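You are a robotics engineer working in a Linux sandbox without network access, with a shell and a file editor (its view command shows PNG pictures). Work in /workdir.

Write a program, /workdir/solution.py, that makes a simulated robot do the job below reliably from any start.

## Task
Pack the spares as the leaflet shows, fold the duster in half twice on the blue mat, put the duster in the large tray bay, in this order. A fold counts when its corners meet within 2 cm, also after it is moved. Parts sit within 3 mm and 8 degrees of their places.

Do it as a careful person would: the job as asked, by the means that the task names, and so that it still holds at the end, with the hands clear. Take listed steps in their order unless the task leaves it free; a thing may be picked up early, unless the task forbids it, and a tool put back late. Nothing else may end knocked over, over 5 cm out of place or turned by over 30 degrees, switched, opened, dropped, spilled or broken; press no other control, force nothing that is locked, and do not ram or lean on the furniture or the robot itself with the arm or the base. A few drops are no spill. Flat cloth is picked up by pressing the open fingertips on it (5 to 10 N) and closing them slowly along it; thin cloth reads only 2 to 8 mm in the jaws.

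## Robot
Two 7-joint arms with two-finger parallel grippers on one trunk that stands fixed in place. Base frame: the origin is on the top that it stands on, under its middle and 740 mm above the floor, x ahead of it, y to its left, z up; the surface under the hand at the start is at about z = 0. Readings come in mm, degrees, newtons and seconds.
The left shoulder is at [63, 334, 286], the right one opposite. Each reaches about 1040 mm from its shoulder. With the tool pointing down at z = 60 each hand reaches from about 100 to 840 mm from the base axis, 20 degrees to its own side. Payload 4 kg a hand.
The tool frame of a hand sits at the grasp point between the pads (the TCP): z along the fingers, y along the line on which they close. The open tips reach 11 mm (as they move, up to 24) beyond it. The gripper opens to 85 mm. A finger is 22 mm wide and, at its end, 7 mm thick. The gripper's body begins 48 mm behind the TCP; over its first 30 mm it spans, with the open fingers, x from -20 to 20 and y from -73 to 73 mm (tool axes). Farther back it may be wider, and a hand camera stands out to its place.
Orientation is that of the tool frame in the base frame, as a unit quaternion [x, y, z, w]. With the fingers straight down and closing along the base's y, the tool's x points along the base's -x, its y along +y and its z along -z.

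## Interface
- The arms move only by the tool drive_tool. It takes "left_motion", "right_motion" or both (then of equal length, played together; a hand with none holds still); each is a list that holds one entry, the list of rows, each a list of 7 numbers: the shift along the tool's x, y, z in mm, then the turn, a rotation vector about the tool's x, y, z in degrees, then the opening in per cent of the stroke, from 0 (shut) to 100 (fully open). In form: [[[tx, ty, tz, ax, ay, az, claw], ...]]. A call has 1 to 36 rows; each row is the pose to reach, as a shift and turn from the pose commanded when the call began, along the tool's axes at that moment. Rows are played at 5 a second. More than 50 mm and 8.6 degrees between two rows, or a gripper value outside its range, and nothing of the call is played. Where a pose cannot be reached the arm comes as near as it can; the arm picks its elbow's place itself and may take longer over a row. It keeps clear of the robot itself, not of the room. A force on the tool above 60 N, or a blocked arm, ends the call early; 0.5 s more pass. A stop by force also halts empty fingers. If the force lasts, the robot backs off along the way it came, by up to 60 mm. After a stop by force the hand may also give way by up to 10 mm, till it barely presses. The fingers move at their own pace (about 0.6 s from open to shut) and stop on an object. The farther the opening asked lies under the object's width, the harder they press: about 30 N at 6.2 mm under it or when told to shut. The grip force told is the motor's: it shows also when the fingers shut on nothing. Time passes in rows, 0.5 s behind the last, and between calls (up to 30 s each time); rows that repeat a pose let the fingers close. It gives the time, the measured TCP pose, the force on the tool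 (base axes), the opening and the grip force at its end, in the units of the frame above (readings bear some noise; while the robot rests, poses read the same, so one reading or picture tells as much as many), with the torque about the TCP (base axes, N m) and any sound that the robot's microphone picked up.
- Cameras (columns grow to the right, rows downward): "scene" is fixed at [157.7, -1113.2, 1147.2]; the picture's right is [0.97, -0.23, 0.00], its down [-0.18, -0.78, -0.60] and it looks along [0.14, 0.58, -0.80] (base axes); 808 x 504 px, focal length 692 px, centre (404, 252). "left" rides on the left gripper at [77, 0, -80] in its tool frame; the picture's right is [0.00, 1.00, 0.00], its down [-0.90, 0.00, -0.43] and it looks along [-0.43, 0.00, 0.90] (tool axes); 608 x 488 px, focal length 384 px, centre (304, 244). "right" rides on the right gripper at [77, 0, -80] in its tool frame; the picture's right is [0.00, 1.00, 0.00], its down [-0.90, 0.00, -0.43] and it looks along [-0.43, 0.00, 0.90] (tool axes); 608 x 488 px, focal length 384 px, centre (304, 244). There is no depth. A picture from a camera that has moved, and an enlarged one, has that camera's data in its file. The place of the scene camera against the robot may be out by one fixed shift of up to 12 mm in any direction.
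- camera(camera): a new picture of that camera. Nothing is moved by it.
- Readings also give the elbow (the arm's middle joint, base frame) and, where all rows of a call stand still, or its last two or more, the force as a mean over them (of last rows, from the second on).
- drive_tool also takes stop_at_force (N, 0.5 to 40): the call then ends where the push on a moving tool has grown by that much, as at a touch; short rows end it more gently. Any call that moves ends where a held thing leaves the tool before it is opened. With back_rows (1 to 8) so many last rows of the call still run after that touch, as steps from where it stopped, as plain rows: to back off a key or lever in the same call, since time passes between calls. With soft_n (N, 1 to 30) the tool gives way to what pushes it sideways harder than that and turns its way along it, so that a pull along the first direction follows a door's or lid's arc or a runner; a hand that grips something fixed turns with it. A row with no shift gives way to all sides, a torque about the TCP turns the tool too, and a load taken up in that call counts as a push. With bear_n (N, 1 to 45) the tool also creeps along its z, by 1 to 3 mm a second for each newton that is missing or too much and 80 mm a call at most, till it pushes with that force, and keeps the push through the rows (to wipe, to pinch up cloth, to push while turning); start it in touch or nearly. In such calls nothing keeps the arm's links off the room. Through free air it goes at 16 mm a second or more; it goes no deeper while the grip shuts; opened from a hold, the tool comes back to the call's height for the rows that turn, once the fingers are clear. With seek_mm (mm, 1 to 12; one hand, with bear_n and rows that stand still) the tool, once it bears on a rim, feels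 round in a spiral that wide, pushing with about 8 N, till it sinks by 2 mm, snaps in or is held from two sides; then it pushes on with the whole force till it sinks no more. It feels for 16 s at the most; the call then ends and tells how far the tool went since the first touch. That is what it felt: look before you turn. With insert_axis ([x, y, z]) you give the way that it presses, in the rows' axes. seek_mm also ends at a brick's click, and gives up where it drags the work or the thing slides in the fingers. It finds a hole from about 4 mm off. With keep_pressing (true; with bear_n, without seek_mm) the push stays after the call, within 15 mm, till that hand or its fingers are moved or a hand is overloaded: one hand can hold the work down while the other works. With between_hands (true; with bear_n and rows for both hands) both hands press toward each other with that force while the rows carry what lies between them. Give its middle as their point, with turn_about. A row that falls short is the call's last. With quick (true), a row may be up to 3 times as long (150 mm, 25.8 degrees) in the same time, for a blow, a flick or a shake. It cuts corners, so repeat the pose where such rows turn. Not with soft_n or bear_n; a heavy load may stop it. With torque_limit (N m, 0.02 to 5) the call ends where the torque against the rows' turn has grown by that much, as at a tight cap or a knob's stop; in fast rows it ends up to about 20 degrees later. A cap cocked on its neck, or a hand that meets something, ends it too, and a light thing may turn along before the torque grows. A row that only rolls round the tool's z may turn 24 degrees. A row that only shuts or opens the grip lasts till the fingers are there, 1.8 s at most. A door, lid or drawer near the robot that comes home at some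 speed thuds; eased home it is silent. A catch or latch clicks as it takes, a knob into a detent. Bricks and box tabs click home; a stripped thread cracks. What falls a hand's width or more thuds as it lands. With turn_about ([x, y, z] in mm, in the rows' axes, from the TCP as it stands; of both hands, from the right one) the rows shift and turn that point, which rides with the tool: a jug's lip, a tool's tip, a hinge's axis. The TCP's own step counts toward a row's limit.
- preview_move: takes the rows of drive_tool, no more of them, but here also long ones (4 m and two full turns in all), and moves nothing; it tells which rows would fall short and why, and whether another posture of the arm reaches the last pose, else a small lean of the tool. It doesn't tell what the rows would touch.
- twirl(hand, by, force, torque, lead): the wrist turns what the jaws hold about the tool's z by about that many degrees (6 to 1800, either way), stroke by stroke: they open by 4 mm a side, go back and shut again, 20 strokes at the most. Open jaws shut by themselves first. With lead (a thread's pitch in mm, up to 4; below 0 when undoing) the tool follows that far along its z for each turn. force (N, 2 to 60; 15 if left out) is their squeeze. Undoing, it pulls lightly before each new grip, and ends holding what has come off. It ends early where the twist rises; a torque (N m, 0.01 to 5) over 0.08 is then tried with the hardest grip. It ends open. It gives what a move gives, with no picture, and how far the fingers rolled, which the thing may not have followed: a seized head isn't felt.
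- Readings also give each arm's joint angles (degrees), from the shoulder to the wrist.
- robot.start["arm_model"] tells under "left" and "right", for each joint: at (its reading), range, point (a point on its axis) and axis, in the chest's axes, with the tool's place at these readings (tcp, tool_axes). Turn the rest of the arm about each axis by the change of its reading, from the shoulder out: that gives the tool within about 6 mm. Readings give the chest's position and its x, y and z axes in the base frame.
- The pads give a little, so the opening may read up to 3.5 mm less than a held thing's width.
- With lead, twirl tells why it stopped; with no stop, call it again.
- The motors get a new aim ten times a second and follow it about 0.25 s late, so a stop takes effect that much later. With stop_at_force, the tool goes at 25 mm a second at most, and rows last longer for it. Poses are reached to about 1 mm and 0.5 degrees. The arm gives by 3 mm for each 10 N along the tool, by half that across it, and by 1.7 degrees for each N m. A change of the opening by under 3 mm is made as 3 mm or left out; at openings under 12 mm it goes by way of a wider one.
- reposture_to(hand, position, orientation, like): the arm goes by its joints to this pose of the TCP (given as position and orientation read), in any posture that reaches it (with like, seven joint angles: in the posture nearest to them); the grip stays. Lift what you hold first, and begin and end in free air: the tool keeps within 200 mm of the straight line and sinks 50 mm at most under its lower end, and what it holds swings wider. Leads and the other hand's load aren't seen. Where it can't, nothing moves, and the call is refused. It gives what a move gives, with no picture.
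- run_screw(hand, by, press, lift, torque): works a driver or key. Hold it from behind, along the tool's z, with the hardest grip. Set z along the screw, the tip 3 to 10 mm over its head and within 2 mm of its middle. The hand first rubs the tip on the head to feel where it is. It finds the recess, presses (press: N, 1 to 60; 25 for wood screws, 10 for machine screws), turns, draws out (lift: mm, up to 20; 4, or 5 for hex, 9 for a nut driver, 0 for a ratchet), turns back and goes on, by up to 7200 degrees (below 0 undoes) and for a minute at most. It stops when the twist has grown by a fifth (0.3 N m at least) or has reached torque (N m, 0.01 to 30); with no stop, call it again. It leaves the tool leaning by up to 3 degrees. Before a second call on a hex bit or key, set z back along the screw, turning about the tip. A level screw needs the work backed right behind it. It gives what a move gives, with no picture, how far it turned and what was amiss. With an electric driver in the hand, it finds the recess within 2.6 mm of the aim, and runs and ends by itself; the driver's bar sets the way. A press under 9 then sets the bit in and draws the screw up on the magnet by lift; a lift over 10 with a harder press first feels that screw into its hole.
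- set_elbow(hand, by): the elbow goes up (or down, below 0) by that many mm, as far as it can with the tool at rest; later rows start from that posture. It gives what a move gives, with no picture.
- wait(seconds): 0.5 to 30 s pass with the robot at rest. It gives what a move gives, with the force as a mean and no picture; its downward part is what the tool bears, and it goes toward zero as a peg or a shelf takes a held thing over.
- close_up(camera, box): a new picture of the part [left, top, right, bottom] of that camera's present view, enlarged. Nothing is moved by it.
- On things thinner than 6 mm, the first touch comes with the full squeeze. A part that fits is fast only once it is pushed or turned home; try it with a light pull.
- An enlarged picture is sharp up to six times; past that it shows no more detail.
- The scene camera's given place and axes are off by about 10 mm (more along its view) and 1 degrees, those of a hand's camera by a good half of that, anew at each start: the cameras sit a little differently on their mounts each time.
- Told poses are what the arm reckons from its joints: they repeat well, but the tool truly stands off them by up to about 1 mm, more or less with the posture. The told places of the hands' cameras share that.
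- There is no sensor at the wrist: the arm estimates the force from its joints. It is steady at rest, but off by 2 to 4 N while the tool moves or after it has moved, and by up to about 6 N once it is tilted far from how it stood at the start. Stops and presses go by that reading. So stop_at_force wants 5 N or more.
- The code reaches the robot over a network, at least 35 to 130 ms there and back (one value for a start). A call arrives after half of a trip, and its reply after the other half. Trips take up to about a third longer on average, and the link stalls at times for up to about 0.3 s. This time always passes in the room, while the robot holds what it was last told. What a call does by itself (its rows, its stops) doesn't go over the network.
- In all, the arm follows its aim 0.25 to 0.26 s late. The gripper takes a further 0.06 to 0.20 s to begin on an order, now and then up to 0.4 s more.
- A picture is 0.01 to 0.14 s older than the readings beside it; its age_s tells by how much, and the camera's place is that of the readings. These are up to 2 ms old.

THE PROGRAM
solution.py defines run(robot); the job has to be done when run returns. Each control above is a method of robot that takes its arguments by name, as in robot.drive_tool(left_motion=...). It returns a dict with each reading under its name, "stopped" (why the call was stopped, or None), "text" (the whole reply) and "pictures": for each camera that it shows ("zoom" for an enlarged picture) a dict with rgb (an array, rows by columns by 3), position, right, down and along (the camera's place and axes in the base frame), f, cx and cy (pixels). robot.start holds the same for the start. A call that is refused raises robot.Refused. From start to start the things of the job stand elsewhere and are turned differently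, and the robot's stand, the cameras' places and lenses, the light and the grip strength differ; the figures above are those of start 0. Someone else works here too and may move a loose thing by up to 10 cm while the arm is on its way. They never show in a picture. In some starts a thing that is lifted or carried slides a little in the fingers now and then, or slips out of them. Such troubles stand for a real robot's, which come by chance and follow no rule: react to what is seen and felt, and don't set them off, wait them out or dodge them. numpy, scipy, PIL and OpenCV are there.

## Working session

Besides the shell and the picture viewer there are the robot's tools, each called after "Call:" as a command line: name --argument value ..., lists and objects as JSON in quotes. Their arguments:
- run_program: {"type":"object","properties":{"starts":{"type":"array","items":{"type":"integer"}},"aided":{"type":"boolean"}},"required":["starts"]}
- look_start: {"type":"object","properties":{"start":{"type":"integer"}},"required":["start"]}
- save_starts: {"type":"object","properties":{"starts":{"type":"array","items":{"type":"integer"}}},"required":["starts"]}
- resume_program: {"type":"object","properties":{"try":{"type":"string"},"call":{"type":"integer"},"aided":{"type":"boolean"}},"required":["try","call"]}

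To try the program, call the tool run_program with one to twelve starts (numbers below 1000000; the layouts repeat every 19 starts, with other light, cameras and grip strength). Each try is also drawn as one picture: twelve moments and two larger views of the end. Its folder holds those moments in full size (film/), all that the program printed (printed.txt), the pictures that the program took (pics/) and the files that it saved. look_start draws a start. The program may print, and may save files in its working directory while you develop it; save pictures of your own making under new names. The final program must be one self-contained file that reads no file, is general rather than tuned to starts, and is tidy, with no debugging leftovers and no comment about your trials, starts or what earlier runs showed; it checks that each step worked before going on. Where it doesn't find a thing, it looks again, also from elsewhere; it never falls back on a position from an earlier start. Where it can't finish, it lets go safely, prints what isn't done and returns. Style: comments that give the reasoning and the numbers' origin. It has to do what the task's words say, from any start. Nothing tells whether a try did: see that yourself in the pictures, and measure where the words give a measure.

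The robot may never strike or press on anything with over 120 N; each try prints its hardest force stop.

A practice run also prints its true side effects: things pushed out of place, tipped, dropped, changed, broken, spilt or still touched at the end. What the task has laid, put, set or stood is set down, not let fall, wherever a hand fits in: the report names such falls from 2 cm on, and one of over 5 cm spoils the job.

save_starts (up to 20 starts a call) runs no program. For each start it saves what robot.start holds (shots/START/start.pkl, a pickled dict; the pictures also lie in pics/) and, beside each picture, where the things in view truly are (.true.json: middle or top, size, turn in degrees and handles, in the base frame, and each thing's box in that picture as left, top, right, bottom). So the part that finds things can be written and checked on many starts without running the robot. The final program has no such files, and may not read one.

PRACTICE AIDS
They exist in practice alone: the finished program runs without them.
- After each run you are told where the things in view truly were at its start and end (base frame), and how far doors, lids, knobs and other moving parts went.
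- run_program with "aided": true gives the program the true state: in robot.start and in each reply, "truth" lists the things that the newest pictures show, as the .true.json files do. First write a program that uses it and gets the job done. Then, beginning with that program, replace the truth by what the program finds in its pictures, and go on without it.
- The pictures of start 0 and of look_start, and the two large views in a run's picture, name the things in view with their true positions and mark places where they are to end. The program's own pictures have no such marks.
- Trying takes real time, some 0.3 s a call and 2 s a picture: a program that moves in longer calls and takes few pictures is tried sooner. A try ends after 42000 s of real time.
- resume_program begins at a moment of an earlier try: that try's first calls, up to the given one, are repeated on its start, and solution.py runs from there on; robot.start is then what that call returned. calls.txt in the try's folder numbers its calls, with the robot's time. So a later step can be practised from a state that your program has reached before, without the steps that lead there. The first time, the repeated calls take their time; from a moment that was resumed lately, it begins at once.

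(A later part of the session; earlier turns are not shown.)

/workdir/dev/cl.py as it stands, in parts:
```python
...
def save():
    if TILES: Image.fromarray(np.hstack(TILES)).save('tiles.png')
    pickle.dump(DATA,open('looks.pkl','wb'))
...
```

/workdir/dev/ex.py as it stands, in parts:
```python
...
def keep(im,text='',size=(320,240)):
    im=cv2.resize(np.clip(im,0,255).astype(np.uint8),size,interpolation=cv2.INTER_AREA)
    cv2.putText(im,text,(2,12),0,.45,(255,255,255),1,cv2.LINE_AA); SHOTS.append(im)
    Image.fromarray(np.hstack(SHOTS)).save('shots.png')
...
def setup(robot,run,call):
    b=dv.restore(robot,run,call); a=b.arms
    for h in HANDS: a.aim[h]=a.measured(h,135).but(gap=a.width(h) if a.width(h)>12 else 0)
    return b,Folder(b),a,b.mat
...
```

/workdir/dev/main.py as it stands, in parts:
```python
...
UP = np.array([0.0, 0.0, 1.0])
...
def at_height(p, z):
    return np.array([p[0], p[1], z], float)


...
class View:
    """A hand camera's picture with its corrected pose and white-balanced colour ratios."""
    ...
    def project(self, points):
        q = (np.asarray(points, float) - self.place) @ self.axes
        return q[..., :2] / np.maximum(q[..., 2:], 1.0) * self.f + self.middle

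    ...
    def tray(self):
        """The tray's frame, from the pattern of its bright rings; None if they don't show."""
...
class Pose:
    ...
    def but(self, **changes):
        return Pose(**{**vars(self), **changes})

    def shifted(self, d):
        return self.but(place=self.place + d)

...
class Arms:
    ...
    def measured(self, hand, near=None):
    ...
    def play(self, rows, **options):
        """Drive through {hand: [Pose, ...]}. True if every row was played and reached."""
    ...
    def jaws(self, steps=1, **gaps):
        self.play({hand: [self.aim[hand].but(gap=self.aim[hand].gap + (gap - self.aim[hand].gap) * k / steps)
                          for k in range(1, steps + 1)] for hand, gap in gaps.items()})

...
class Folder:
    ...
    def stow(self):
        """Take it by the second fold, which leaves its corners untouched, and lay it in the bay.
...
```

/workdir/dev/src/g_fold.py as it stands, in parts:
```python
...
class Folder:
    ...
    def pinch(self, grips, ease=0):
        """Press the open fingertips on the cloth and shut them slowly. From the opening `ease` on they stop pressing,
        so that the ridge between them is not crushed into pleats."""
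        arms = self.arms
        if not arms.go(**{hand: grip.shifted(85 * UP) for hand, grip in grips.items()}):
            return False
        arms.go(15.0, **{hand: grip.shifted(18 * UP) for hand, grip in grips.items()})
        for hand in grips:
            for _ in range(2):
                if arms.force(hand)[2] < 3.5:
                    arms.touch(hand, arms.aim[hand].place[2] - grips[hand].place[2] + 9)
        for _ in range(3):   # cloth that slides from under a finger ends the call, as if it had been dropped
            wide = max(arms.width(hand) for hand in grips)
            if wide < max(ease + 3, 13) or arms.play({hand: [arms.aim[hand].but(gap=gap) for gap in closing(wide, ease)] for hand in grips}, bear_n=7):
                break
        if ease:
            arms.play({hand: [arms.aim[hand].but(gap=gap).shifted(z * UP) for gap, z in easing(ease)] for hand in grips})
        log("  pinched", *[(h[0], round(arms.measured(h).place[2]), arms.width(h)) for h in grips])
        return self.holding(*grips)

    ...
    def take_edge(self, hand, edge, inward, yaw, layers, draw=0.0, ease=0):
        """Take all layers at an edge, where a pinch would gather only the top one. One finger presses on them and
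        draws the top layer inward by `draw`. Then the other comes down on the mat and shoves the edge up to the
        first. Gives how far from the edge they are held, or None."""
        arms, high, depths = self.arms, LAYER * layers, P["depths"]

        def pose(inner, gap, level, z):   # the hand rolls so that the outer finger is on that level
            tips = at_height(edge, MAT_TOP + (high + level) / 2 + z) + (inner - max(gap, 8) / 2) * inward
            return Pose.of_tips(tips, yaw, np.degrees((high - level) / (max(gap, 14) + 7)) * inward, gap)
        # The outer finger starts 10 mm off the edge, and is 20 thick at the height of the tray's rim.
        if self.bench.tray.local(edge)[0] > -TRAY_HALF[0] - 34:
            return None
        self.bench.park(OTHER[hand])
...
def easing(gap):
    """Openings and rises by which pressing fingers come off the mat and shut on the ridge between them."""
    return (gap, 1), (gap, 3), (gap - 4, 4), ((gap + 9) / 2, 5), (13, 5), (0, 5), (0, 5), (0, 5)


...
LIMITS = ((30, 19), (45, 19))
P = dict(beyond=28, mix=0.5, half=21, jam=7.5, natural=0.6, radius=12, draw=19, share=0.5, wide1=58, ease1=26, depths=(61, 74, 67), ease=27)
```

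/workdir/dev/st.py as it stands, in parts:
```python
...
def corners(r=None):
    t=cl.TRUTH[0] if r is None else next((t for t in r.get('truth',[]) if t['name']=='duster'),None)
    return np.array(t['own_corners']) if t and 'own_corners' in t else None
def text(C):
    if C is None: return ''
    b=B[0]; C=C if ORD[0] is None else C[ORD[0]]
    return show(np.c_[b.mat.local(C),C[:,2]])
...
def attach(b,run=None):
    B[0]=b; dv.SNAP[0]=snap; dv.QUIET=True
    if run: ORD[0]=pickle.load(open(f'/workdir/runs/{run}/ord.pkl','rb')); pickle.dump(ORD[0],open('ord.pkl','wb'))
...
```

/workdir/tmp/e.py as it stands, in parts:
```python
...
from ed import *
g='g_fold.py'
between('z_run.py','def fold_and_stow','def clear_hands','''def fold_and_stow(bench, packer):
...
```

View /workdir/tmp/m.png

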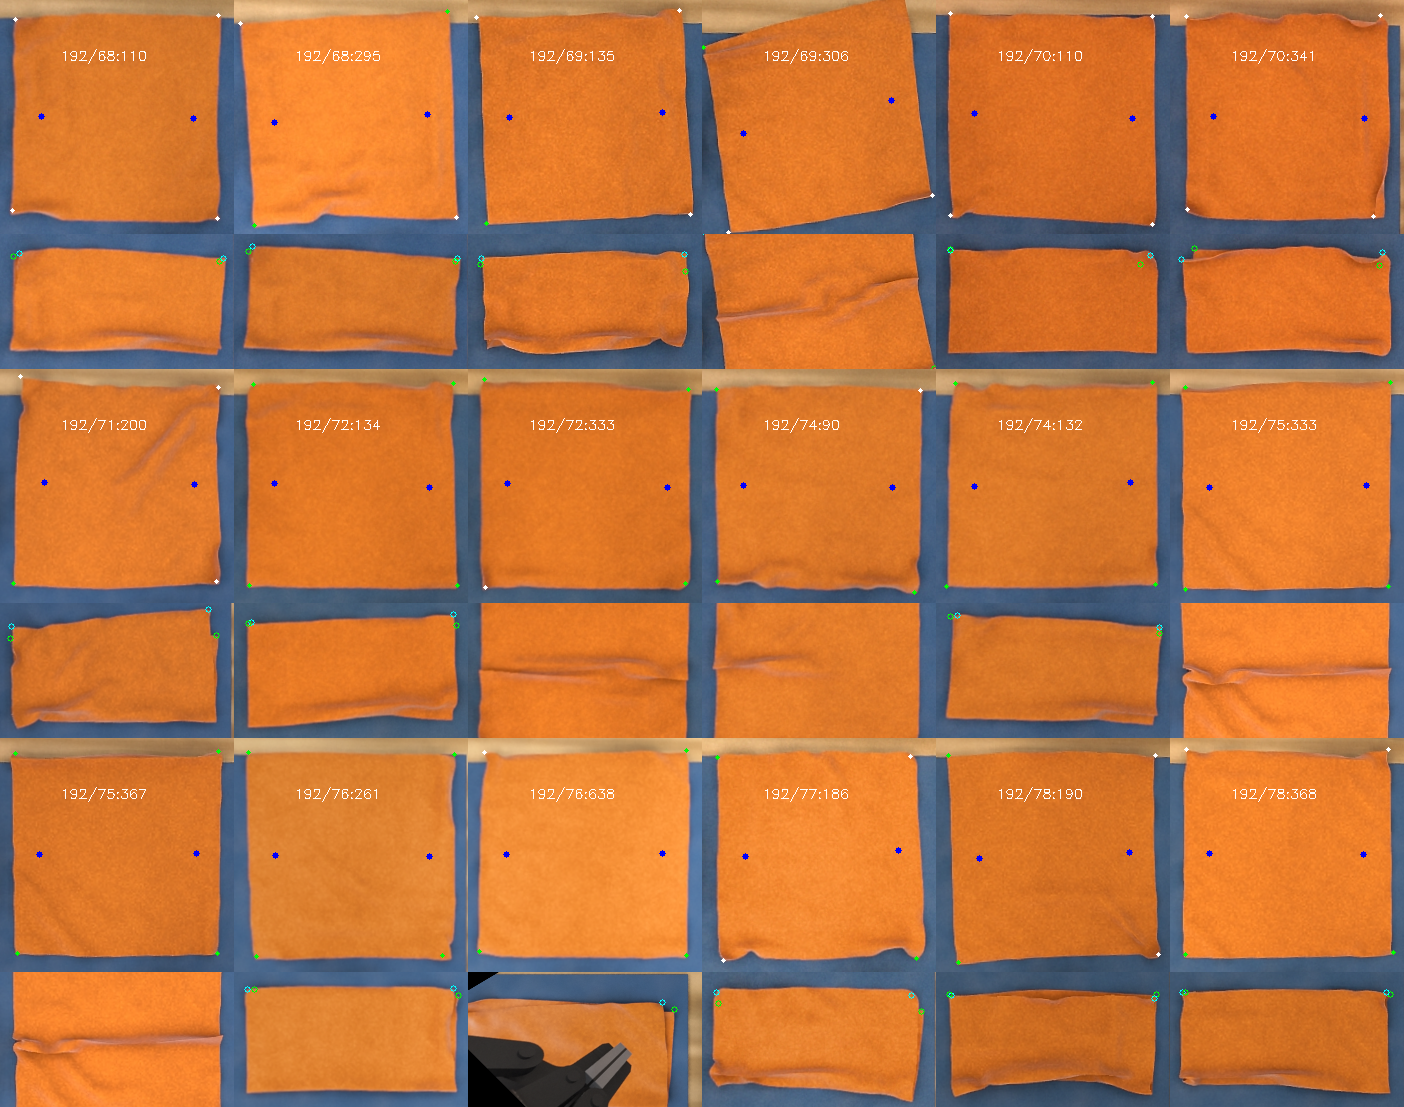

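```bash
cd /workdir; for n in 68 69 72 74 76 77; do echo "== $n"; grep -E 'HALF|taken|turned|APART|gate|opened|patted|measure|no take|smoothed.*\|[0-9]{1,2}$' runs/192_start$n/log.txt | cut -c1-150; done
```

```text
== 68
[110]  measure [283.  137.4 273.5 124.1] [ 4.7 14.1  0.6  0.5] 9.68 True 171,140,4 172,142,16 -91,148,29 -104,145,10 |276
[114]  HALF 7.88 25.68 0.71 9.86 5.53
[121]   taken 61 22.48 6 149,116,5 153,129,33 -91,148,29 -104,145,10 |258
[128]   turned 35 -89,149,28 -113,162,12 -100,156,12 -104,145,9 |32
[133]   smoothed -98,161,23 -113,163,4 -101,157,7 -104,147,6 |24
[138]   smoothed -98,164,19 -113,163,4 -101,157,6 -104,147,6 |22
[142]  measure [144.5 147.2 136.7 136.1] [7.  5.3 9.1 1.3] 9.41 True -98,164,19 -113,163,4 -101,157,6 -104,147,6 |22
[144]  APART left 14.26 14.89 22.4 -98,164,19 -113,163,4 -101,157,6 -104,147,6 |22
[146]  measure [145.2 147.4 136.3 136.5] [7.7 4.8 8.7 0.9] 9.47 True -98,164,19 -113,163,4 -101,157,6 -104,147,6 |22
[155]   taken 61 0 9.2 -100,162,19 -116,162,5 -104,157,7 -104,147,5 |21
[158]   gate 8.8 109,36,15 94,37,4 95,29,5 90,19,6 |27
[163]   opened 295,-1,22 275,-3,7 276,-11,9 274,-20,8 |32
[168]   patted 294,-1,22 274,-3,7 276,-11,9 274,-20,8 |31
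[172]  measure [142.9 148.6 132.4 137.9] [4.9 6.3 2.5 2.4] 3.98 True 294,-1,22 274,-3,7 276,-11,9 274,-20,8 |31
[174]  APART right 18.21 21.16 16.8 294,-1,22 274,-3,7 276,-11,9 274,-20,8 |31
[295]  measure [275.2 139.2 276.9 124.5] [0.4 7.7 2.7 1.9] 5.17 True 174,139,4 174,143,12 -92,157,26 -103,153,8 |278
[299]  HALF 1.38 11.88 1.8 10.38 8.36
[306]   taken 61 24.26 6.8 145,120,4 141,128,35 -92,157,26 -103,153,8 |250
[312]   turned 35 -87,159,33 -115,148,8 -98,162,7 -104,154,4 |39
[317]   smoothed -91,158,39 -116,147,6 -98,162,7 -104,154,4 |43
[322]   smoothed -100,164,19 -117,160,4 -98,162,5 -104,154,4 |23
[326]  measure [153.5 141.4 137.9 134.8] [5.5 7.4 8.8 4.2] 9.06 True -100,164,19 -117,160,4 -98,162,5 -104,154,4 |23
[328]  APART left 15.46 18.57 35.97 -100,164,19 -117,160,4 -98,162,5 -104,154,4 |23
[330]  measure [153.5 141.2 137.9 135.9] [7.  6.7 8.8 4.1] 9.28 True -100,164,19 -117,160,4 -98,162,5 -104,154,4 |23
[339]   taken 61 0 9.6 -99,162,20 -117,160,4 -97,162,6 -104,154,6 |24
[342]   gate 9.6 111,37,15 94,40,4 104,35,4 94,29,5 |21
[347]   opened 294,1,20 275,0,6 285,-1,6 276,-10,6 |25
[352]   patted 293,2,21 275,0,6 285,-1,6 275,-10,6 |26
[356]  measure [142.9 141.4 134.7 137.7] [2.3 5.3 4.7 3.4] 8.95 True 293,2,21 275,0,6 285,-1,6 275,-10,6 |26
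[358]  APART right 17.92 19.54 15.24 293,2,21 275,0,6 285,-1,6 275,-10,6 |26
== 69
[135]  measure [272.7 135.1 267.8 122.2] [ 6.7  3.2 16.7  4.2] 16.71 True 164,122,4 161,144,12 -108,140,10 -110,131,7 |274
[139]  HALF 7.38 3.11 2.16 1.4 0.06
[146]   taken 61 19.04 3.6 114,104,20 96,135,25 -108,140,10 -110,131,7 |225
[154]   turned 20 -108,110,25 -97,109,8 -109,141,8 -111,132,4 |35
[159]   smoothed -118,114,19 -101,117,7 -109,141,5 -111,132,4 |31
[164]   smoothed -123,117,18 -105,128,9 -109,141,8 -111,132,4 |29
[168]  measure [142.7 125.  142.6 143.1] [ 3.7 12.4  1.3  8.4] 9.11 True -123,117,18 -105,128,9 -109,141,8 -111,132,4 |29
[170]  APART left 30.29 25.25 20.97 -123,117,18 -105,128,9 -109,141,8 -111,132,4 |29
[301]   !! stopped in row 5 (left hand): the held thing left the tool; the commanded pose is now the measured one
[306]  measure [270.9 256.3 270.6 252.8] [4.5 6.6 8.9 5.9] 6.56 True 153,-9,17 116,228,1 -151,172,9 -115,-69,9 |376
== 72
[134]  measure [274.4 139.4 279.7 122.3] [1.5 2.8 3.5 4.5] 13.97 True 172,141,6 168,156,8 -100,145,12 -104,144,11 |276
[138]  HALF 1.88 3.88 1.86 1.46 2.93
[145]   taken 61 20.84 2.9 129,129,4 127,151,44 -100,145,12 -104,144,12 |233
[153]   turned 20 -57,128,24 -109,146,8 -101,145,6 -104,147,4 |57
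[158]   smoothed -56,128,23 -107,148,8 -102,145,6 -104,147,4 |57
[163]   smoothed -95,130,26 -107,148,8 -102,145,6 -104,147,4 |29
[167]  measure [140.2 144.4 138.1 134.3] [5.3 3.3 5.9 0.1] 5.23 True -95,130,26 -107,148,8 -102,145,6 -104,147,4 |29
[169]  APART left 22.16 26.4 13.46 -95,130,26 -107,148,8 -102,145,6 -104,147,4 |29
[284]   !! stopped in row 3 (left hand): the held thing left the tool; the commanded pose is now the measured one
[328]   !! stopped in row 4 (right hand): the held thing left the tool; the commanded pose is now the measured one
[333]  measure [275.9 240.7 273.5 256.6] [ 4.2  2.9  2.2 10.1] 6.39 True 154,-54,4 165,192,4 -111,195,7 -112,-45,17 |364
== 74
[85]   !! stopped in row 5 (left hand): the held thing left the tool; the commanded pose is now the measured one
[90]  measure [269.5 250.  270.8 269. ] [5.7 4.9 8.3 2.5] 7.61 True 150,-80,4 152,190,10 -115,176,4 -120,-64,4 |372
[132]  measure [275.4 139.6 276.2 129.9] [4.2 3.8 2.  2.4] 5.73 True 172,135,11 172,142,12 -95,159,8 -104,157,9 |277
[136]  HALF 5.88 5.5 1.86 5.77 3.94
[143]   taken 61 21.48 6 146,111,10 145,126,17 -95,159,8 -104,157,9 |254
[150]   turned 35 -93,152,24 -80,165,11 -104,157,7 -103,158,6 |25
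[155]   smoothed -96,155,18 -77,167,15 -104,157,7 -103,158,6 |30
[160]   smoothed -98,155,16 -75,167,10 -104,157,7 -103,158,6 |31
[164]  measure [141.8 144.  137.5 135.5] [2.5 7.4 2.1 1.6] 6.99 True -98,155,16 -75,167,10 -104,157,7 -103,158,6 |31
[166]  APART left 7.11 13.38 20.91 -98,155,16 -75,167,10 -104,157,7 -103,158,6 |31
[168]  measure [141.3 144.1 137.5 134.8] [2.2 7.1 1.8 1.6] 6.6 True -98,155,16 -75,167,10 -104,157,7 -103,158,6 |31
[177]   taken 61 0 7.6 -91,147,17 -75,164,15 -103,151,8 -101,154,7 |32
[180]   gate 6.8 117,30,8 143,42,11 114,38,8 114,41,7 |30
[185]   opened 288,-24,17 307,0,12 281,-15,8 280,-11,8 |31
[190]   patted 289,-23,16 307,0,12 281,-15,8 280,-11,7 |30
[194]  measure [136.2 141.7 133.3 133.5] [1.3 4.4 2.1 1.6] 8.3 True 289,-23,16 307,0,12 281,-15,8 280,-11,7 |30
[196]  APART right 14.26 17.49 14.51 289,-23,16 307,0,12 281,-15,8 280,-11,7 |30
== 76
[47]   !! stopped in row 4 (right hand): the held thing left the tool; the commanded pose is now the measured one
[261]  measure [280.9 137.6 274.9 137.1] [7.5 5.8 0.8 0.3] 4.99 True 172,147,16 167,157,9 -106,156,9 -98,156,8 |278
[265]  HALF 7.88 5.99 1.16 1.4 1.3
[272]   taken 61 19.82 6.5 129,121,20 131,146,17 -106,156,9 -98,156,8 |238
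[279]   turned 35 -86,149,10 -106,154,26 -106,157,5 -98,156,4 |25
[284]   smoothed -100,148,10 -118,159,17 -107,158,6 -98,156,4 |23
[289]   smoothed -94,151,9 -118,159,16 -107,158,6 -98,156,4 |26
[293]  measure [140.6 140.6 141.5 141.2] [5.  0.6 7.9 1.1] 5.24 True -94,151,9 -118,159,16 -107,158,6 -98,156,4 |26
[295]  APART left 15.57 18.38 16.59 -94,151,9 -118,159,16 -107,158,6 -98,156,4 |26
[297]  measure [140.  140.  142.4 141.4] [5.  0.2 8.4 1.4] 5.67 True -94,151,9 -118,159,16 -107,158,6 -98,156,4 |26
[307]   taken 61 0 12.1 -96,150,9 -119,157,16 -111,157,5 -100,156,4 |25
[310]   gate 12.1 144,37,14 128,55,9 126,50,5 114,46,4 |32
[315]   opened 315,1,10 295,10,21 290,5,9 279,-2,9 |37
[320]   patted 311,1,10 291,9,20 287,5,9 277,-2,9 |34
[324]  measure [136.5 141.  136.3 138.3] [ 1.3 12.3  2.8  2.7] 8.96 True 311,1,10 291,9,20 287,5,9 277,-2,9 |34
[326]  APART right 22.37 27.76 4.66 311,1,10 291,9,20 287,5,9 277,-2,9 |34
[638]  measure [286.1 135.5 276.  135.1] [10.3 14.2  2.6  1.9] 9.45 True 174,142,13 157,151,4 -111,137,17 -99,150,20 |285
[642]  HALF 16.36 23.15 17.88 18.69 -27.53
[649]   taken 61 1.65 9.5 145,123,7 138,137,21 -110,137,17 -99,150,20 |257
[657]   taken 74 0 6.8 132,127,7 129,138,21 -108,139,17 -100,151,20 |241
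[663]   turned 35 -106,151,33 -105,149,30 -113,140,17 -101,153,18 |21
[668]   smoothed -103,152,31 -102,150,28 -111,141,17 -101,154,18 |20
[673]   smoothed -106,154,22 -106,156,22 -113,142,14 -101,156,14 |18
[677]  measure [142.9 138.1 142.  139.3] [4.8 3.3 3.9 1.7] 2.88 True -106,154,22 -106,156,22 -113,142,14 -101,156,14 |18
[679]  APART left 3.69 10.44 21.7 -106,154,22 -106,156,22 -113,142,14 -101,156,14 |18
[681]  measure [142.7 137.5 141.8 138.7] [4.3 3.4 3.3 1.5] 3.02 True -106,154,22 -106,156,22 -113,142,14 -101,156,14 |18
[691]   taken 61 0 10 -100,155,24 -104,152,26 -113,142,15 -101,155,17 |20
[694]   gate 9.5 124,51,19 114,48,22 102,39,14 108,46,16 |26
[699]   opened 296,7,22 290,-2,28 278,-13,20 279,-4,20 |27
[704]   patted 296,8,22 289,-2,28 277,-12,20 279,-4,20 |27
[708]  measure [140.  143.6 134.2 136.3] [ 4.1 11.1  2.2  1.4] 8.58 True 296,8,22 289,-2,28 277,-12,20 279,-4,20 |27
[710]  APART right 24.57 21.16 10.45 296,8,22 289,-2,28 277,-12,20 279,-4,20 |27
== 77
[186]  measure [280.7 121.8 270.7 141. ] [16.1  6.5  1.3  2.3] 10.85 True 171,119,4 156,140,14 -103,145,4 -100,130,4 |275
[190]  HALF 17.88 5.38 18.82 6.35 -6.48
[197]   taken 61 14.92 3.6 118,115,17 120,137,18 -103,145,4 -100,130,4 |224
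[204]   turned 35 -71,116,22 -83,134,8 -105,146,4 -102,129,4 |49
[209]   smoothed -88,109,11 -82,135,7 -105,146,4 -102,129,4 |41
[214]   smoothed -87,114,11 -80,131,7 -107,146,4 -102,130,4 |38
[218]  measure [142.6 142.8 146.7 145.3] [ 8.9  3.6 19.   7.6] 17.87 True -87,114,11 -80,131,7 -107,146,4 -102,130,4 |38
[220]  APART left 47.12 49.6 19.97 -87,114,11 -80,131,7 -107,146,4 -102,130,4 |38
[294]   !! stopped in row 6 (right hand): the held thing left the tool; the commanded pose is now the measured one
```

```bash
cd /workdir; sed -n '/^9[89] /p;/^10[0-7] /p' runs/192_start70/joints.txt; grep -h '!!' runs/192_start*/log.txt | grep -v 'hardest press' | sed 's/^\[[0-9]*\] *//; s/row [0-9]*/row N/; s/\[.*\]//' | cut -c1-110 | sort | uniq -c | sort -rn | head -20; grep -E 'leant' runs/192_start*/log.txt | cut -c1-220
```

```text
98 110 -75 24 : 44 61 -65 112 69 58 -97 | 254 -227 40 : -2 32 -11 140 -26 21 -30
99 110 -75 24 : 44 61 -65 112 69 58 -97 | 255 -227 26 : -2 35 -12 141 -27 17 -28
100 110 -75 24 : 44 61 -65 112 69 58 -97 | 255 -227 26 : -2 35 -12 140 -27 18 -29
101 110 -77 28 : 44 61 -65 112 68 58 -96 | 253 -229 30 : -2 34 -11 140 -26 19 -29
102 111 -75 30 : 44 60 -65 112 68 59 -97 | 255 -228 33 : -1 34 -11 140 -26 20 -29
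103 139 -41 190 : 28 46 -84 108 48 73 -82 | 286 -189 190 : 25 4 -7 127 0 49 -77
104 208 28 189 : 9 46 -91 115 49 73 -72 | 359 -116 190 : 29 16 -8 111 3 52 -83
105 92 -88 36 : 47 60 -65 110 66 59 -99 | 244 -234 37 : 30 29 -1 142 8 18 -84
106 91 -88 36 : 47 60 -65 110 66 59 -99 | 244 -234 37 : 30 29 -1 142 8 18 -84
107 92 -88 130 : 43 52 -75 106 55 69 -92 | 244 -234 129 : 28 12 -4 135 4 42 -80
     13 !! short ('l', )
     10 !! stopped in row N (right hand): the held thing left the tool; the commanded pose is now the measured one
      6 !! left hand out of reach, approached as far as the arm can: row N (row 1: the arm would meet the other arm; s
      4 !! stopped in row N (left hand): the held thing left the tool; the commanded pose is now the measured one
      3 !! left F 
      2 !! left hand out of reach, approached as far as the arm can: row N (row 4: the arm would meet the robot's body
      1 !! short ('r', )
      1 !! right hand out of reach, approached as far as the arm can: row N (row 7: the arm would meet the other arm; 
      1 !! right hand out of reach, approached as far as the arm can: row N (row 3: the arm would meet the robot's bod
      1 !! right hand out of reach, approached as far as the arm can: row N (row 11: the arm would meet the robot's bo
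      1 !! right F 
      1 !! left hand out of reach, approached as far as the arm can: row N (row 8: the arm would meet the robot's body
      1 !! left hand out of reach, approached as far as the arm can: row N (row 3: the arm would meet the robot's body
      1 !! left hand out of reach, approached as far as the arm can: row N (row 2: the arm would meet the robot's body
      1 !! left hand out of reach, approached as far as the arm can: row N (row 13: joint 6 at its end (1 is at the sh
      1 !! left hand out of reach, approached as far as the arm can: row N (row 12: joint 6 at its end (1 is at the sh
runs/192_start70/log.txt:[104]   !! stopped in row 6 (left hand): the arm was blocked (upper arm on something outside); the commanded pose is now the measured one the left upper arm leant on something, up to 68 N:  harde
runs/192_start70/log.txt:[105]   !! the left upper arm leant on something, up to 15 N:  hardest press of base, trunk or arm so far: 67 N
runs/192_start70/log.txt:[137]   !! the left upper arm leant on something, up to 10 N:  hardest press of base, trunk or arm so far: 67 N
runs/192_start70/log.txt:[138]   !! the left upper arm leant on something, up to 13 N:  hardest press of base, trunk or arm so far: 67 N
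runs/192_start79/log.txt:[242]   !! stopped in row 5 (left hand): the arm was blocked (upper arm on something outside); the commanded pose is now the measured one the left upper arm leant on something, up to 96 N:  harde
```

```bash
cd /workdir; cat > dev/chain.py <<'EOF'
"""per attempt: half fold, stack on mat, nose width, stack in bay (rel. L4), and what the program measured"""
import sys,glob,re,numpy as np
def cs(l): return np.array([[float(x) for x in m] for m in re.findall(r'(-?\d+),(-?\d+),(-?\d+)',l)])
def rel(C): return ' '.join('%3d,%3d,%2d'%tuple(c-C[3]) for c in C[:3])
def sp(C,n): return max(np.linalg.norm((a-b)[:n]) for a in C for b in C)
for d in [d for g in sys.argv[1].split(',') for d in sorted(glob.glob('/workdir/runs/'+g))]:
    row=None
    def out():
        if row and len(row)>2: print(' | '.join(row))
    for l in open(d+'/log.txt'):
        if ' FLAT ' in l: out(); row=[d[-11:-8]+'/'+d.split('start')[1]]; st=0; w=[]
        if not row: continue
        C=cs(l)
        if ' measure ' in l and st==0 and len(C)==4: row.append('TB %3d,%3d %3d,%3d'%(*(C[2]-C[3])[:2],*(C[1]-C[0])[:2])); st=1
        if ' taken ' in l: t=l.split(); w.append(t[4]); last=C
        if ' APART ' in l and len(C)==4:
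            t=l.split(); row.append('%-8s'%'/'.join(w[-2:])+rel(C)+' =%2d/%2d'%(sp(C,2),sp(C,3))+' m'+','.join('%2d'%float(x) for x in t[3:6] if ',' not in x)); w=[]
    out()
EOF
python3 dev/chain.py '190_start*,191_start*,192_start*'
```

```text
190/44 | TB   6, 16   4, 11 | 3.2       5, -1, 8  -2,  9, 3   6,  8, 0 =12/13 m10,11 | 6.5      13, -2, 7   3,  7, 5   5,  5, 1 =13/14 m 8,10
190/45 | TB  -7, -6  -9,  2 | 3.2      -9,  8, 9 -10,  1, 4 -11, -6, 2 =14/15 m 1, 4 | 9.6      10, 12,-3   7,  4, 0   5, -4, 2 =16/17 m16,14
190/47 | TB   1,  1  -1,  1 | 2.7      -7,  6,15 -11,  5,12   1,  3, 1 =12/17 m 2, 5 | 9.4      36, 11, 9   6, -1,18   6,  0, 2 =37/38 m36,37
190/49 | TB  -3,  2 -15,  8 | 8.7     -14, -1, 9 -16,  3, 9 -16, -4, 0 =16/18 m19,23 | 4.4     -12, -1,18 -16,  2,11 -17, -5, 0 =17/21 m 4, 9
190/51 | TB  14, -2   7,-22 | 4        -8,  4, 5 -22,-28, 4   7,  7, 3 =45/45 m33,17 | 8.8      21, 18, 7  -2,-25, 7  20,  9, 9 =48/48 m26,29
190/52 | TB   5,  5   0,  2 | 7.6     -16, -2, 4 -37, -2, 0 -20, -4, 0 =37/37 m37,37 | 4.9     -27, -7, 9 -35, -7, 0 -19,-10, 0 =35/35 m 7, 7
191/58 | TB  10,  8   3,-10 | 6.7      14,  1, 7   8,-10, 2   4,  2, 1 =14/15 m14,16,15 | 10.7/10.7 25,  1,12   9,-11, 6   1,  0, 1 =25/27 m26,27,23
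191/59 | TB   2,  1   5,  8 | 2.6     -28,  5,21 -35, 12,15 -30,  5, 9 =37/39 m 7,12,13
191/60 | TB   3,  1   0,  4 | 6.8      20, -2,11  16,  2, 5   3,  0, 2 =20/22 m20,21,13 | 7.5/7.5  19, -5,11  15,  0, 6   3,  0, 2 =19/22 m17,17,-2
191/63 | TB  -2, -4  -8,  0 | 6.7       8, -6,23   8,-15,14  -2, -1,11 =17/25 m10,15,16 | 8/8      22,  4,20  11,-12,15   0,  0,11 =22/30 m18,21, 8
191/64 | TB   3,  2   5, 13 | 4.3       4, -2, 3   3,-19, 3  -2,  1, 2 =20/20 m 5, 7,10 | 4.9      16, -4,11   0,-12, 8   0,  1, 5 =17/19 m16,17,10
191/65 | TB   5,  2  -6,  4 | 3.6      36, 15,19  22,-24, 4   3,  4, 3 =41/44 m42,41,30 | 8.7/5.9  47,  8,24  28,-22, 3   1,  2, 2 =47/53 m58,64,33
191/67 | TB  14, -1  12,-12 | 3.2      15,  5,12   1, -6, 0  10, -1, 1 =17/21 m15,17,10 | 4.8      32, 10,11  13,  0, 0  20,  3, 0 =33/35 m32,31,18
192/68 | TB  13,  3   1,  2 | 6         6, 17,13  -9, 16,-2   3, 10, 0 =18/22 m14,14,22 | 9.2      20, 19,14   0, 17,-1   2,  9, 1 =27/30 m18,21,16
192/68 | TB  11,  4   0,  4 | 6.8       4, 10,15 -13,  6, 0   6,  8, 1 =19/23 m15,18,35 | 9.6      18, 12,15   0, 10, 0  10,  9, 0 =21/26 m17,19,15
192/69 | TB   2,  9  -3, 22 | 3.6     -12,-15,14   6, -4, 5   2,  9, 4 =27/29 m30,25,20
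192/72 | TB   4,  1  -4, 15 | 2.9       9,-17,22  -3,  1, 4   2, -2, 2 =21/29 m22,26,13
192/74 | TB   9,  2   0,  7 | 6         5, -3,10  28,  9, 4  -1, -1, 1 =30/30 m 7,13,20 | 7.6       9,-12, 9  27, 11, 5   1, -4, 1 =30/30 m14,17,14
192/76 | TB  -8,  0  -5, 10 | 6.5       4, -5, 5 -20,  3,12  -9,  2, 2 =25/26 m15,18,16 | 12.1     34,  3, 1  14, 11,11  10,  7, 0 =34/34 m22,27, 4
192/76 | TB -12,-13 -17,  9 | 9.5/6.8  -5, -2, 8  -5,  0, 8 -12,-14, 0 =18/18 m 3,10,21 | 10       17, 12, 2  10,  2, 8  -2, -8, 0 =27/27 m24,21,10
192/77 | TB  -3, 15 -15, 21 | 3.6      15,-16, 7  22,  1, 3  -5, 16, 0 =37/38 m47,49,19
```

```bash
cd /workdir; cat > /tmp/e2.py <<'EOF'
import sys; sys.path.insert(0,'dev'); from ed import *
f='g_fold.py'
sub(f,'''        if ease:
            arms.play({hand: [arms.aim[hand].but(gap=gap).shifted(z * UP) for gap, z in easing(ease)] for hand in grips})
''','''        if ease and not arms.play({hand: [arms.aim[hand].but(gap=gap).shifted(z * UP) for gap, z in easing(ease)] for hand in grips}):
            arms.jaws(3, **dict.fromkeys(grips, 0.0))
''')
sub(f,'''LAYER * layers, P["depths"]''','''LAYER * layers, P["nose" if ease else "depths"]''')
sub(f,"ease=27)","nose=(61, 74, 67), ease=27)")
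EOF
python3 /tmp/e2.py; bash dev/build.sh; cat dev/ex.py | head -60; grep -n "def keep" -A12 dev/*.py | head -40
```

```text
"""dev: experiment helpers"""
import sys,os,re; sys.path.insert(0,'/workdir/dev')
import dv, cl, main, numpy as np, cv2
from main import *
from PIL import Image
def variant(vs,first):
    return vs[(int(re.search(r'runs/(\d+)_',os.getcwd()).group(1))-first)%len(vs)]
SHOTS=[]
def keep(im,text='',size=(320,240)):
    im=cv2.resize(np.clip(im,0,255).astype(np.uint8),size,interpolation=cv2.INTER_AREA)
    cv2.putText(im,text,(2,12),0,.45,(255,255,255),1,cv2.LINE_AA); SHOTS.append(im)
    Image.fromarray(np.hstack(SHOTS)).save('shots.png')
def zoom(b,hand,target,half,text=''):
    pic=b.robot.camera(camera=hand)['pictures'][hand] if not hasattr(b,'_v') else None
    v=View(pic,b.mount[hand]); x,y=v.project(target); s=half*v.f/np.linalg.norm(target-v.place)
    box=[int(max(x-s*4/3,0)),int(max(y-s,0)),int(min(x+s*4/3,607)),int(min(y+s,487))]
    r=b.robot.close_up(camera=hand,box=box); keep(r['pictures']['zoom']['rgb'],text); return r
def truth(b,r=None):
    r=r or b.robot.camera(camera='scene')
    t=next((t for t in r.get('truth',[]) if t['name']=='duster'),None)
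    if not t or 'own_corners' not in t: return None
    C=np.array(t['own_corners']); return np.c_[b.mat.local(C),C[:,2]]
def show(C): return 'none' if C is None else ' '.join(','.join(str(int(round(x))) for x in c) for c in C)+f' |{cl.spread_of(C):.0f}'
def setup(robot,run,call):
    b=dv.restore(robot,run,call); a=b.arms
    for h in HANDS: a.aim[h]=a.measured(h,135).but(gap=a.width(h) if a.width(h)>12 else 0)
    return b,Folder(b),a,b.mat
def hem_at(o,p,inward):
    f=Frame(p,bearing(inward)); x,y=f.local(o.points).T
    m=(abs(y)<11)&(abs(x)<45); return f(np.median(x[m]),0,CLOTH_TOP)
def shove2(b,hem,inward,yaw,G,roll,force,out=8,hand='right',step=4):
    a=b.arms; w=G+out; yaw=135+wrap(yaw-135)
    g=Pose.of_tips(hem+(G-w/2)*inward,yaw,roll*inward,w)
    way=heading(yaw)*np.sign(heading(yaw)@(SHOULDER[hand]-hem))
    for _ in range(3): g=Pose.of_tips(hem+(G-w/2)*inward,yaw,Pose(g.place,yaw,roll*inward).eased(hand,way).lean,w)
    a.go(**{hand:g.shifted(60*UP)}); a.go(15.,**{hand:g.shifted(12*UP)}); a.touch(hand,21)
    gaps=[w,w,w,*np.arange(w-step,12.5,-step),0,0,0]
    a.play({hand:[a.aim[hand].shifted(inward*(w-max(x,8))/2).but(gap=x) for x in gaps]},bear_n=force)
    return g,w
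def unshove(b,g,w,inward,hand='right'):
    a=b.arms; p=a.aim[hand]
    a.play({hand:[p.shifted(-inward*(x-4)/2+1*UP).but(gap=x) for x in (14,22,30,w)]}); a.lift(70,hand,step=15)
def top(F,p,text,h=330,hand='left'):
    F.bench.park('left' if hand=='right' else 'right')
    o=F.view_of(hand,p,h); keep(o.view.plan(o.view.rgb,Frame(p,F.mat.yaw+90),8,160,1)[40:280],text); return o
SV=[]
def side(b,p,text,k=1):
    if not SV: SV.append(View(b.robot.camera(camera='scene')['pictures']['scene']))
    x,y=SV[0].project(p)
    r=b.robot.close_up(camera='scene',box=[int(x-80*k),int(y-60*k),int(x+80*k),int(y+60*k)]); keep(r['pictures']['zoom']['rgb'],text); print(text,show(truth(b,r)),b.arms.width('right'))
def shove3(b,hem,inward,yaw,G,h,force,end=0,look=None,out=8,r0=None,hand='right'):
    """roll grows so that both tips stay down on a step of h mm"""
    a=b.arms; w=G+out; yaw=135+wrap(yaw-135)
    way=heading(yaw)*np.sign(heading(yaw)@(SHOULDER[hand]-hem))
    def pose(x):
        roll=r0 if r0 is not None else np.degrees(h/(max(x,14)+7)); tips=at_height(hem,MAT_TOP+h/2)+(G-max(x,8)/2)*inward
        g=Pose.of_tips(tips,yaw,roll*inward,x)
        for _ in range(3): g=Pose.of_tips(tips,yaw,Pose(g.place,yaw,roll*inward).eased(hand,way).lean,x)
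        return g
    g=pose(w)
dev/ex.py:9:def keep(im,text='',size=(320,240)):
dev/ex.py-10-    im=cv2.resize(np.clip(im,0,255).astype(np.uint8),size,interpolation=cv2.INTER_AREA)
dev/ex.py-11-    cv2.putText(im,text,(2,12),0,.45,(255,255,255),1,cv2.LINE_AA); SHOTS.append(im)
dev/ex.py-12-    Image.fromarray(np.hstack(SHOTS)).save('shots.png')
dev/ex.py-13-def zoom(b,hand,target,half,text=''):
dev/ex.py-14-    pic=b.robot.camera(camera=hand)['pictures'][hand] if not hasattr(b,'_v') else None
dev/ex.py-15-    v=View(pic,b.mount[hand]); x,y=v.project(target); s=half*v.f/np.linalg.norm(target-v.place)
dev/ex.py-16-    box=[int(max(x-s*4/3,0)),int(max(y-s,0)),int(min(x+s*4/3,607)),int(min(y+s,487))]
dev/ex.py-17-    r=b.robot.close_up(camera=hand,box=box); keep(r['pictures']['zoom']['rgb'],text); return r
dev/ex.py-18-def truth(b,r=None):
dev/ex.py-19-    r=r or b.robot.camera(camera='scene')
dev/ex.py-20-    t=next((t for t in r.get('truth',[]) if t['name']=='duster'),None)
dev/ex.py-21-    if not t or 'own_corners' not in t: return None
```

```bash
cd /workdir; cat > dev/exn.py <<'EOF'
"""dev: nose-grip variants from a stack on the mat; queue in /workdir/tmp/queue.txt: run call dict"""
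import sys; sys.path.insert(0,'/workdir/dev')
from st import *
import st
def pop():
    L=open('/workdir/tmp/queue.txt').read().splitlines(); open('/workdir/tmp/queue.txt','w').write('\n'.join(L[1:])); r,c,d=L[0].split(' ',2); print(L[0]); return r,int(c),eval(d)
def run(robot):
    r,c,d=pop(); main.P.update(d)
    b,F,a,mat=setup(robot,r,c); attach(b,r); dv.log(' V',r,d)
    def snap(name,s):
        if name.strip() in ('arched','taken','opened','patted'):
            if not SV0: SV0.append(View(b.robot.camera(camera='scene')['pictures']['scene']))
            p=a.measured('right').place if name.strip()!='patted' else b.tray(45,-64)
            x,y=SV0[0].project(at_height(p-25*mat.u-25*mat.v,15)); q=b.robot.close_up(camera='scene',box=[int(x-48),int(y-36),int(x+48),int(y+36)])
            keep(q['pictures']['zoom']['rgb'],f'{d} {name}'); return text(corners(q))
        return st.snap(name,s)
    dv.SNAP[0]=snap
    F.stow()
    print('\n'.join(l[:110] for l in dv.LOG if not l.startswith((' V',' measure'))))
EOF
cat > solution.py <<'EOF'
import sys; sys.path.insert(0,'/workdir/dev')
from exn import run
EOF
cat > tmp/queue.txt <<'EOF'
192_start68 144 dict(nose=(45,),ease=20)
192_start68 144 dict(nose=(75,),ease=27)
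EOF
```

```text
(no output)
```

Call:
resume_program --try "192_start68" --call 144 --aided true

```text
start 68: the program ran to its end; ended at 347 s after 25 calls; force stops 0; side effects: none; picture: runs/193_start68/film.png
truly, at the start (base frame, mm): spares tray middle [354.0, -403.0, 12.0], turned -45.0 degrees; red wire nozzle middle [521.0, -623.0, 23.0], turned -38.0 degrees; yellow wire nozzle middle [402.0, -568.0, 23.0], turned -74.0 degrees; green wire nozzle middle [565.0, -534.0, 23.0], turned -72.0 degrees; spare sensor middle [592.0, -405.0, 23.0], turned -43.0 degrees; oil dropper middle [672.0, -420.0, 37.0], turned -43.0 degrees; grease pot middle [377.0, -630.0, 16.0], turned -66.0 degrees; test wire spool middle [503.0, -507.0, 17.0], turned -62.0 degrees; fuse pack middle [476.0, -572.0, 16.0], turned -38.0 degrees; duster middle [148.0, -157.0, 23.0], its own corners [[51.0, -182.0, 16.0], [137.0, -205.0, 5.0], [158.0, -205.0, 18.0], [185.0, -83.0, 4.0]], 24% lying open; blue mat top [124.0, -166.0, 3.0], turned -45.0 degrees; large tray bay top [309.0, -448.0, 4.0], turned -45.0 degrees; leaflet middle [603.0, -113.0, 133.0], turned -47.0 degrees
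truly, at the end (base frame, mm): spares tray middle [354.0, -403.0, 12.0], turned -45.0 degrees; red wire nozzle middle [521.0, -623.0, 23.0], turned -38.0 degrees; yellow wire nozzle middle [402.0, -568.0, 23.0], turned -74.0 degrees; green wire nozzle middle [565.0, -534.0, 23.0], turned -72.0 degrees; spare sensor middle [592.0, -405.0, 23.0], turned -43.0 degrees; oil dropper middle [672.0, -420.0, 37.0], turned -43.0 degrees; grease pot middle [377.0, -630.0, 16.0], turned -66.0 degrees; test wire spool middle [503.0, -507.0, 17.0], turned -62.0 degrees; fuse pack middle [476.0, -572.0, 16.0], turned -38.0 degrees; duster middle [308.0, -452.0, 10.0], its own corners [[296.0, -362.0, 10.0], [322.0, -371.0, 22.0], [310.0, -356.0, 10.0], [311.0, -362.0, 9.0]], 27% lying open; blue mat top [124.0, -166.0, 3.0], turned -45.0 degrees; large tray bay top [309.0, -448.0, 4.0], turned -45.0 degrees; leaflet middle [603.0, -113.0, 133.0], turned -47.0 degrees
192_start68 144 dict(nose=(45,),ease=20)
 truth -104,147,6 -98,164,19 -113,163,4 -101,157,6 |22 0.25
  arched -96,164,19 -113,164,4 -101,157,6 -104,147,6 |23
  taken 45 0 4 -96,162,18 -113,162,5 -102,157,6 -104,147,5 |21
  gate 4 101,38,18 85,44,7 90,38,7 77,31,8 |27
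  landed 4.4 282,-5,22 264,-2,10 270,-5,9 259,-17,10 |29
  opened 282,-5,22 264,-2,10 270,-5,9 259,-17,10 |29
  patted 284,-5,22 265,-3,10 270,-6,9 259,-17,10 |30
```

Call:
resume_program --try "192_start68" --call 144 --aided true

```text
start 68: the program ran to its end; ended at 345 s after 25 calls; force stops 0; side effects: none; picture: runs/194_start68/film.png
truly, at the start (base frame, mm): spares tray middle [354.0, -403.0, 12.0], turned -45.0 degrees; red wire nozzle middle [521.0, -623.0, 23.0], turned -38.0 degrees; yellow wire nozzle middle [402.0, -568.0, 23.0], turned -74.0 degrees; green wire nozzle middle [565.0, -534.0, 23.0], turned -72.0 degrees; spare sensor middle [592.0, -405.0, 23.0], turned -43.0 degrees; oil dropper middle [672.0, -420.0, 37.0], turned -43.0 degrees; grease pot middle [377.0, -630.0, 16.0], turned -66.0 degrees; test wire spool middle [503.0, -507.0, 17.0], turned -62.0 degrees; fuse pack middle [476.0, -572.0, 16.0], turned -38.0 degrees; duster middle [148.0, -157.0, 23.0], its own corners [[51.0, -182.0, 16.0], [137.0, -205.0, 5.0], [158.0, -205.0, 18.0], [185.0, -83.0, 4.0]], 24% lying open; blue mat top [124.0, -166.0, 3.0], turned -45.0 degrees; large tray bay top [309.0, -448.0, 4.0], turned -45.0 degrees; leaflet middle [603.0, -113.0, 133.0], turned -47.0 degrees
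truly, at the end (base frame, mm): spares tray middle [354.0, -403.0, 12.0], turned -45.0 degrees; red wire nozzle middle [521.0, -623.0, 23.0], turned -38.0 degrees; yellow wire nozzle middle [402.0, -568.0, 23.0], turned -74.0 degrees; green wire nozzle middle [565.0, -534.0, 23.0], turned -72.0 degrees; spare sensor middle [592.0, -405.0, 23.0], turned -43.0 degrees; oil dropper middle [672.0, -420.0, 37.0], turned -43.0 degrees; grease pot middle [377.0, -630.0, 16.0], turned -66.0 degrees; test wire spool middle [503.0, -507.0, 17.0], turned -62.0 degrees; fuse pack middle [476.0, -572.0, 16.0], turned -38.0 degrees; duster middle [333.0, -474.0, 10.0], its own corners [[328.0, -392.0, 7.0], [339.0, -387.0, 21.0], [325.0, -375.0, 9.0], [332.0, -385.0, 9.0]], 26% lying open; blue mat top [124.0, -166.0, 3.0], turned -45.0 degrees; large tray bay top [309.0, -448.0, 4.0], turned -45.0 degrees; leaflet middle [603.0, -113.0, 133.0], turned -47.0 degrees
192_start68 144 dict(nose=(75,),ease=27)
 truth -104,147,6 -98,164,19 -113,163,4 -101,157,6 |22 0.25
  arched -99,163,19 -114,163,4 -102,157,6 -104,147,6 |22
  taken 75 0 4.4 -102,159,20 -118,160,5 -106,155,7 -104,147,5 |22
  gate 4.4 120,28,10 106,29,4 119,21,4 118,13,4 |19
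  landed 4.4 308,-5,22 290,-6,8 303,-8,9 304,-17,7 |23
  opened 307,-4,22 289,-6,9 302,-8,9 304,-16,7 |23
  patted 307,-4,21 289,-6,9 301,-8,9 303,-15,7 |22
```

```bash
cd /workdir; cat > dev/stack.py <<'EOF'
import sys,glob; from PIL import Image
ims=[Image.open(f) for g in sys.argv[1:] for f in sorted(glob.glob(f'/workdir/runs/{g}/shots.png'))]
W=max(i.width for i in ims); o=Image.new('RGB',(W,sum(i.height for i in ims))); y=0
for i in ims: o.paste(i,(0,y)); y+=i.height
o.save('/workdir/tmp/m.png')
EOF
python3 dev/stack.py '19[34]_*'
```

```text
(no output)
```

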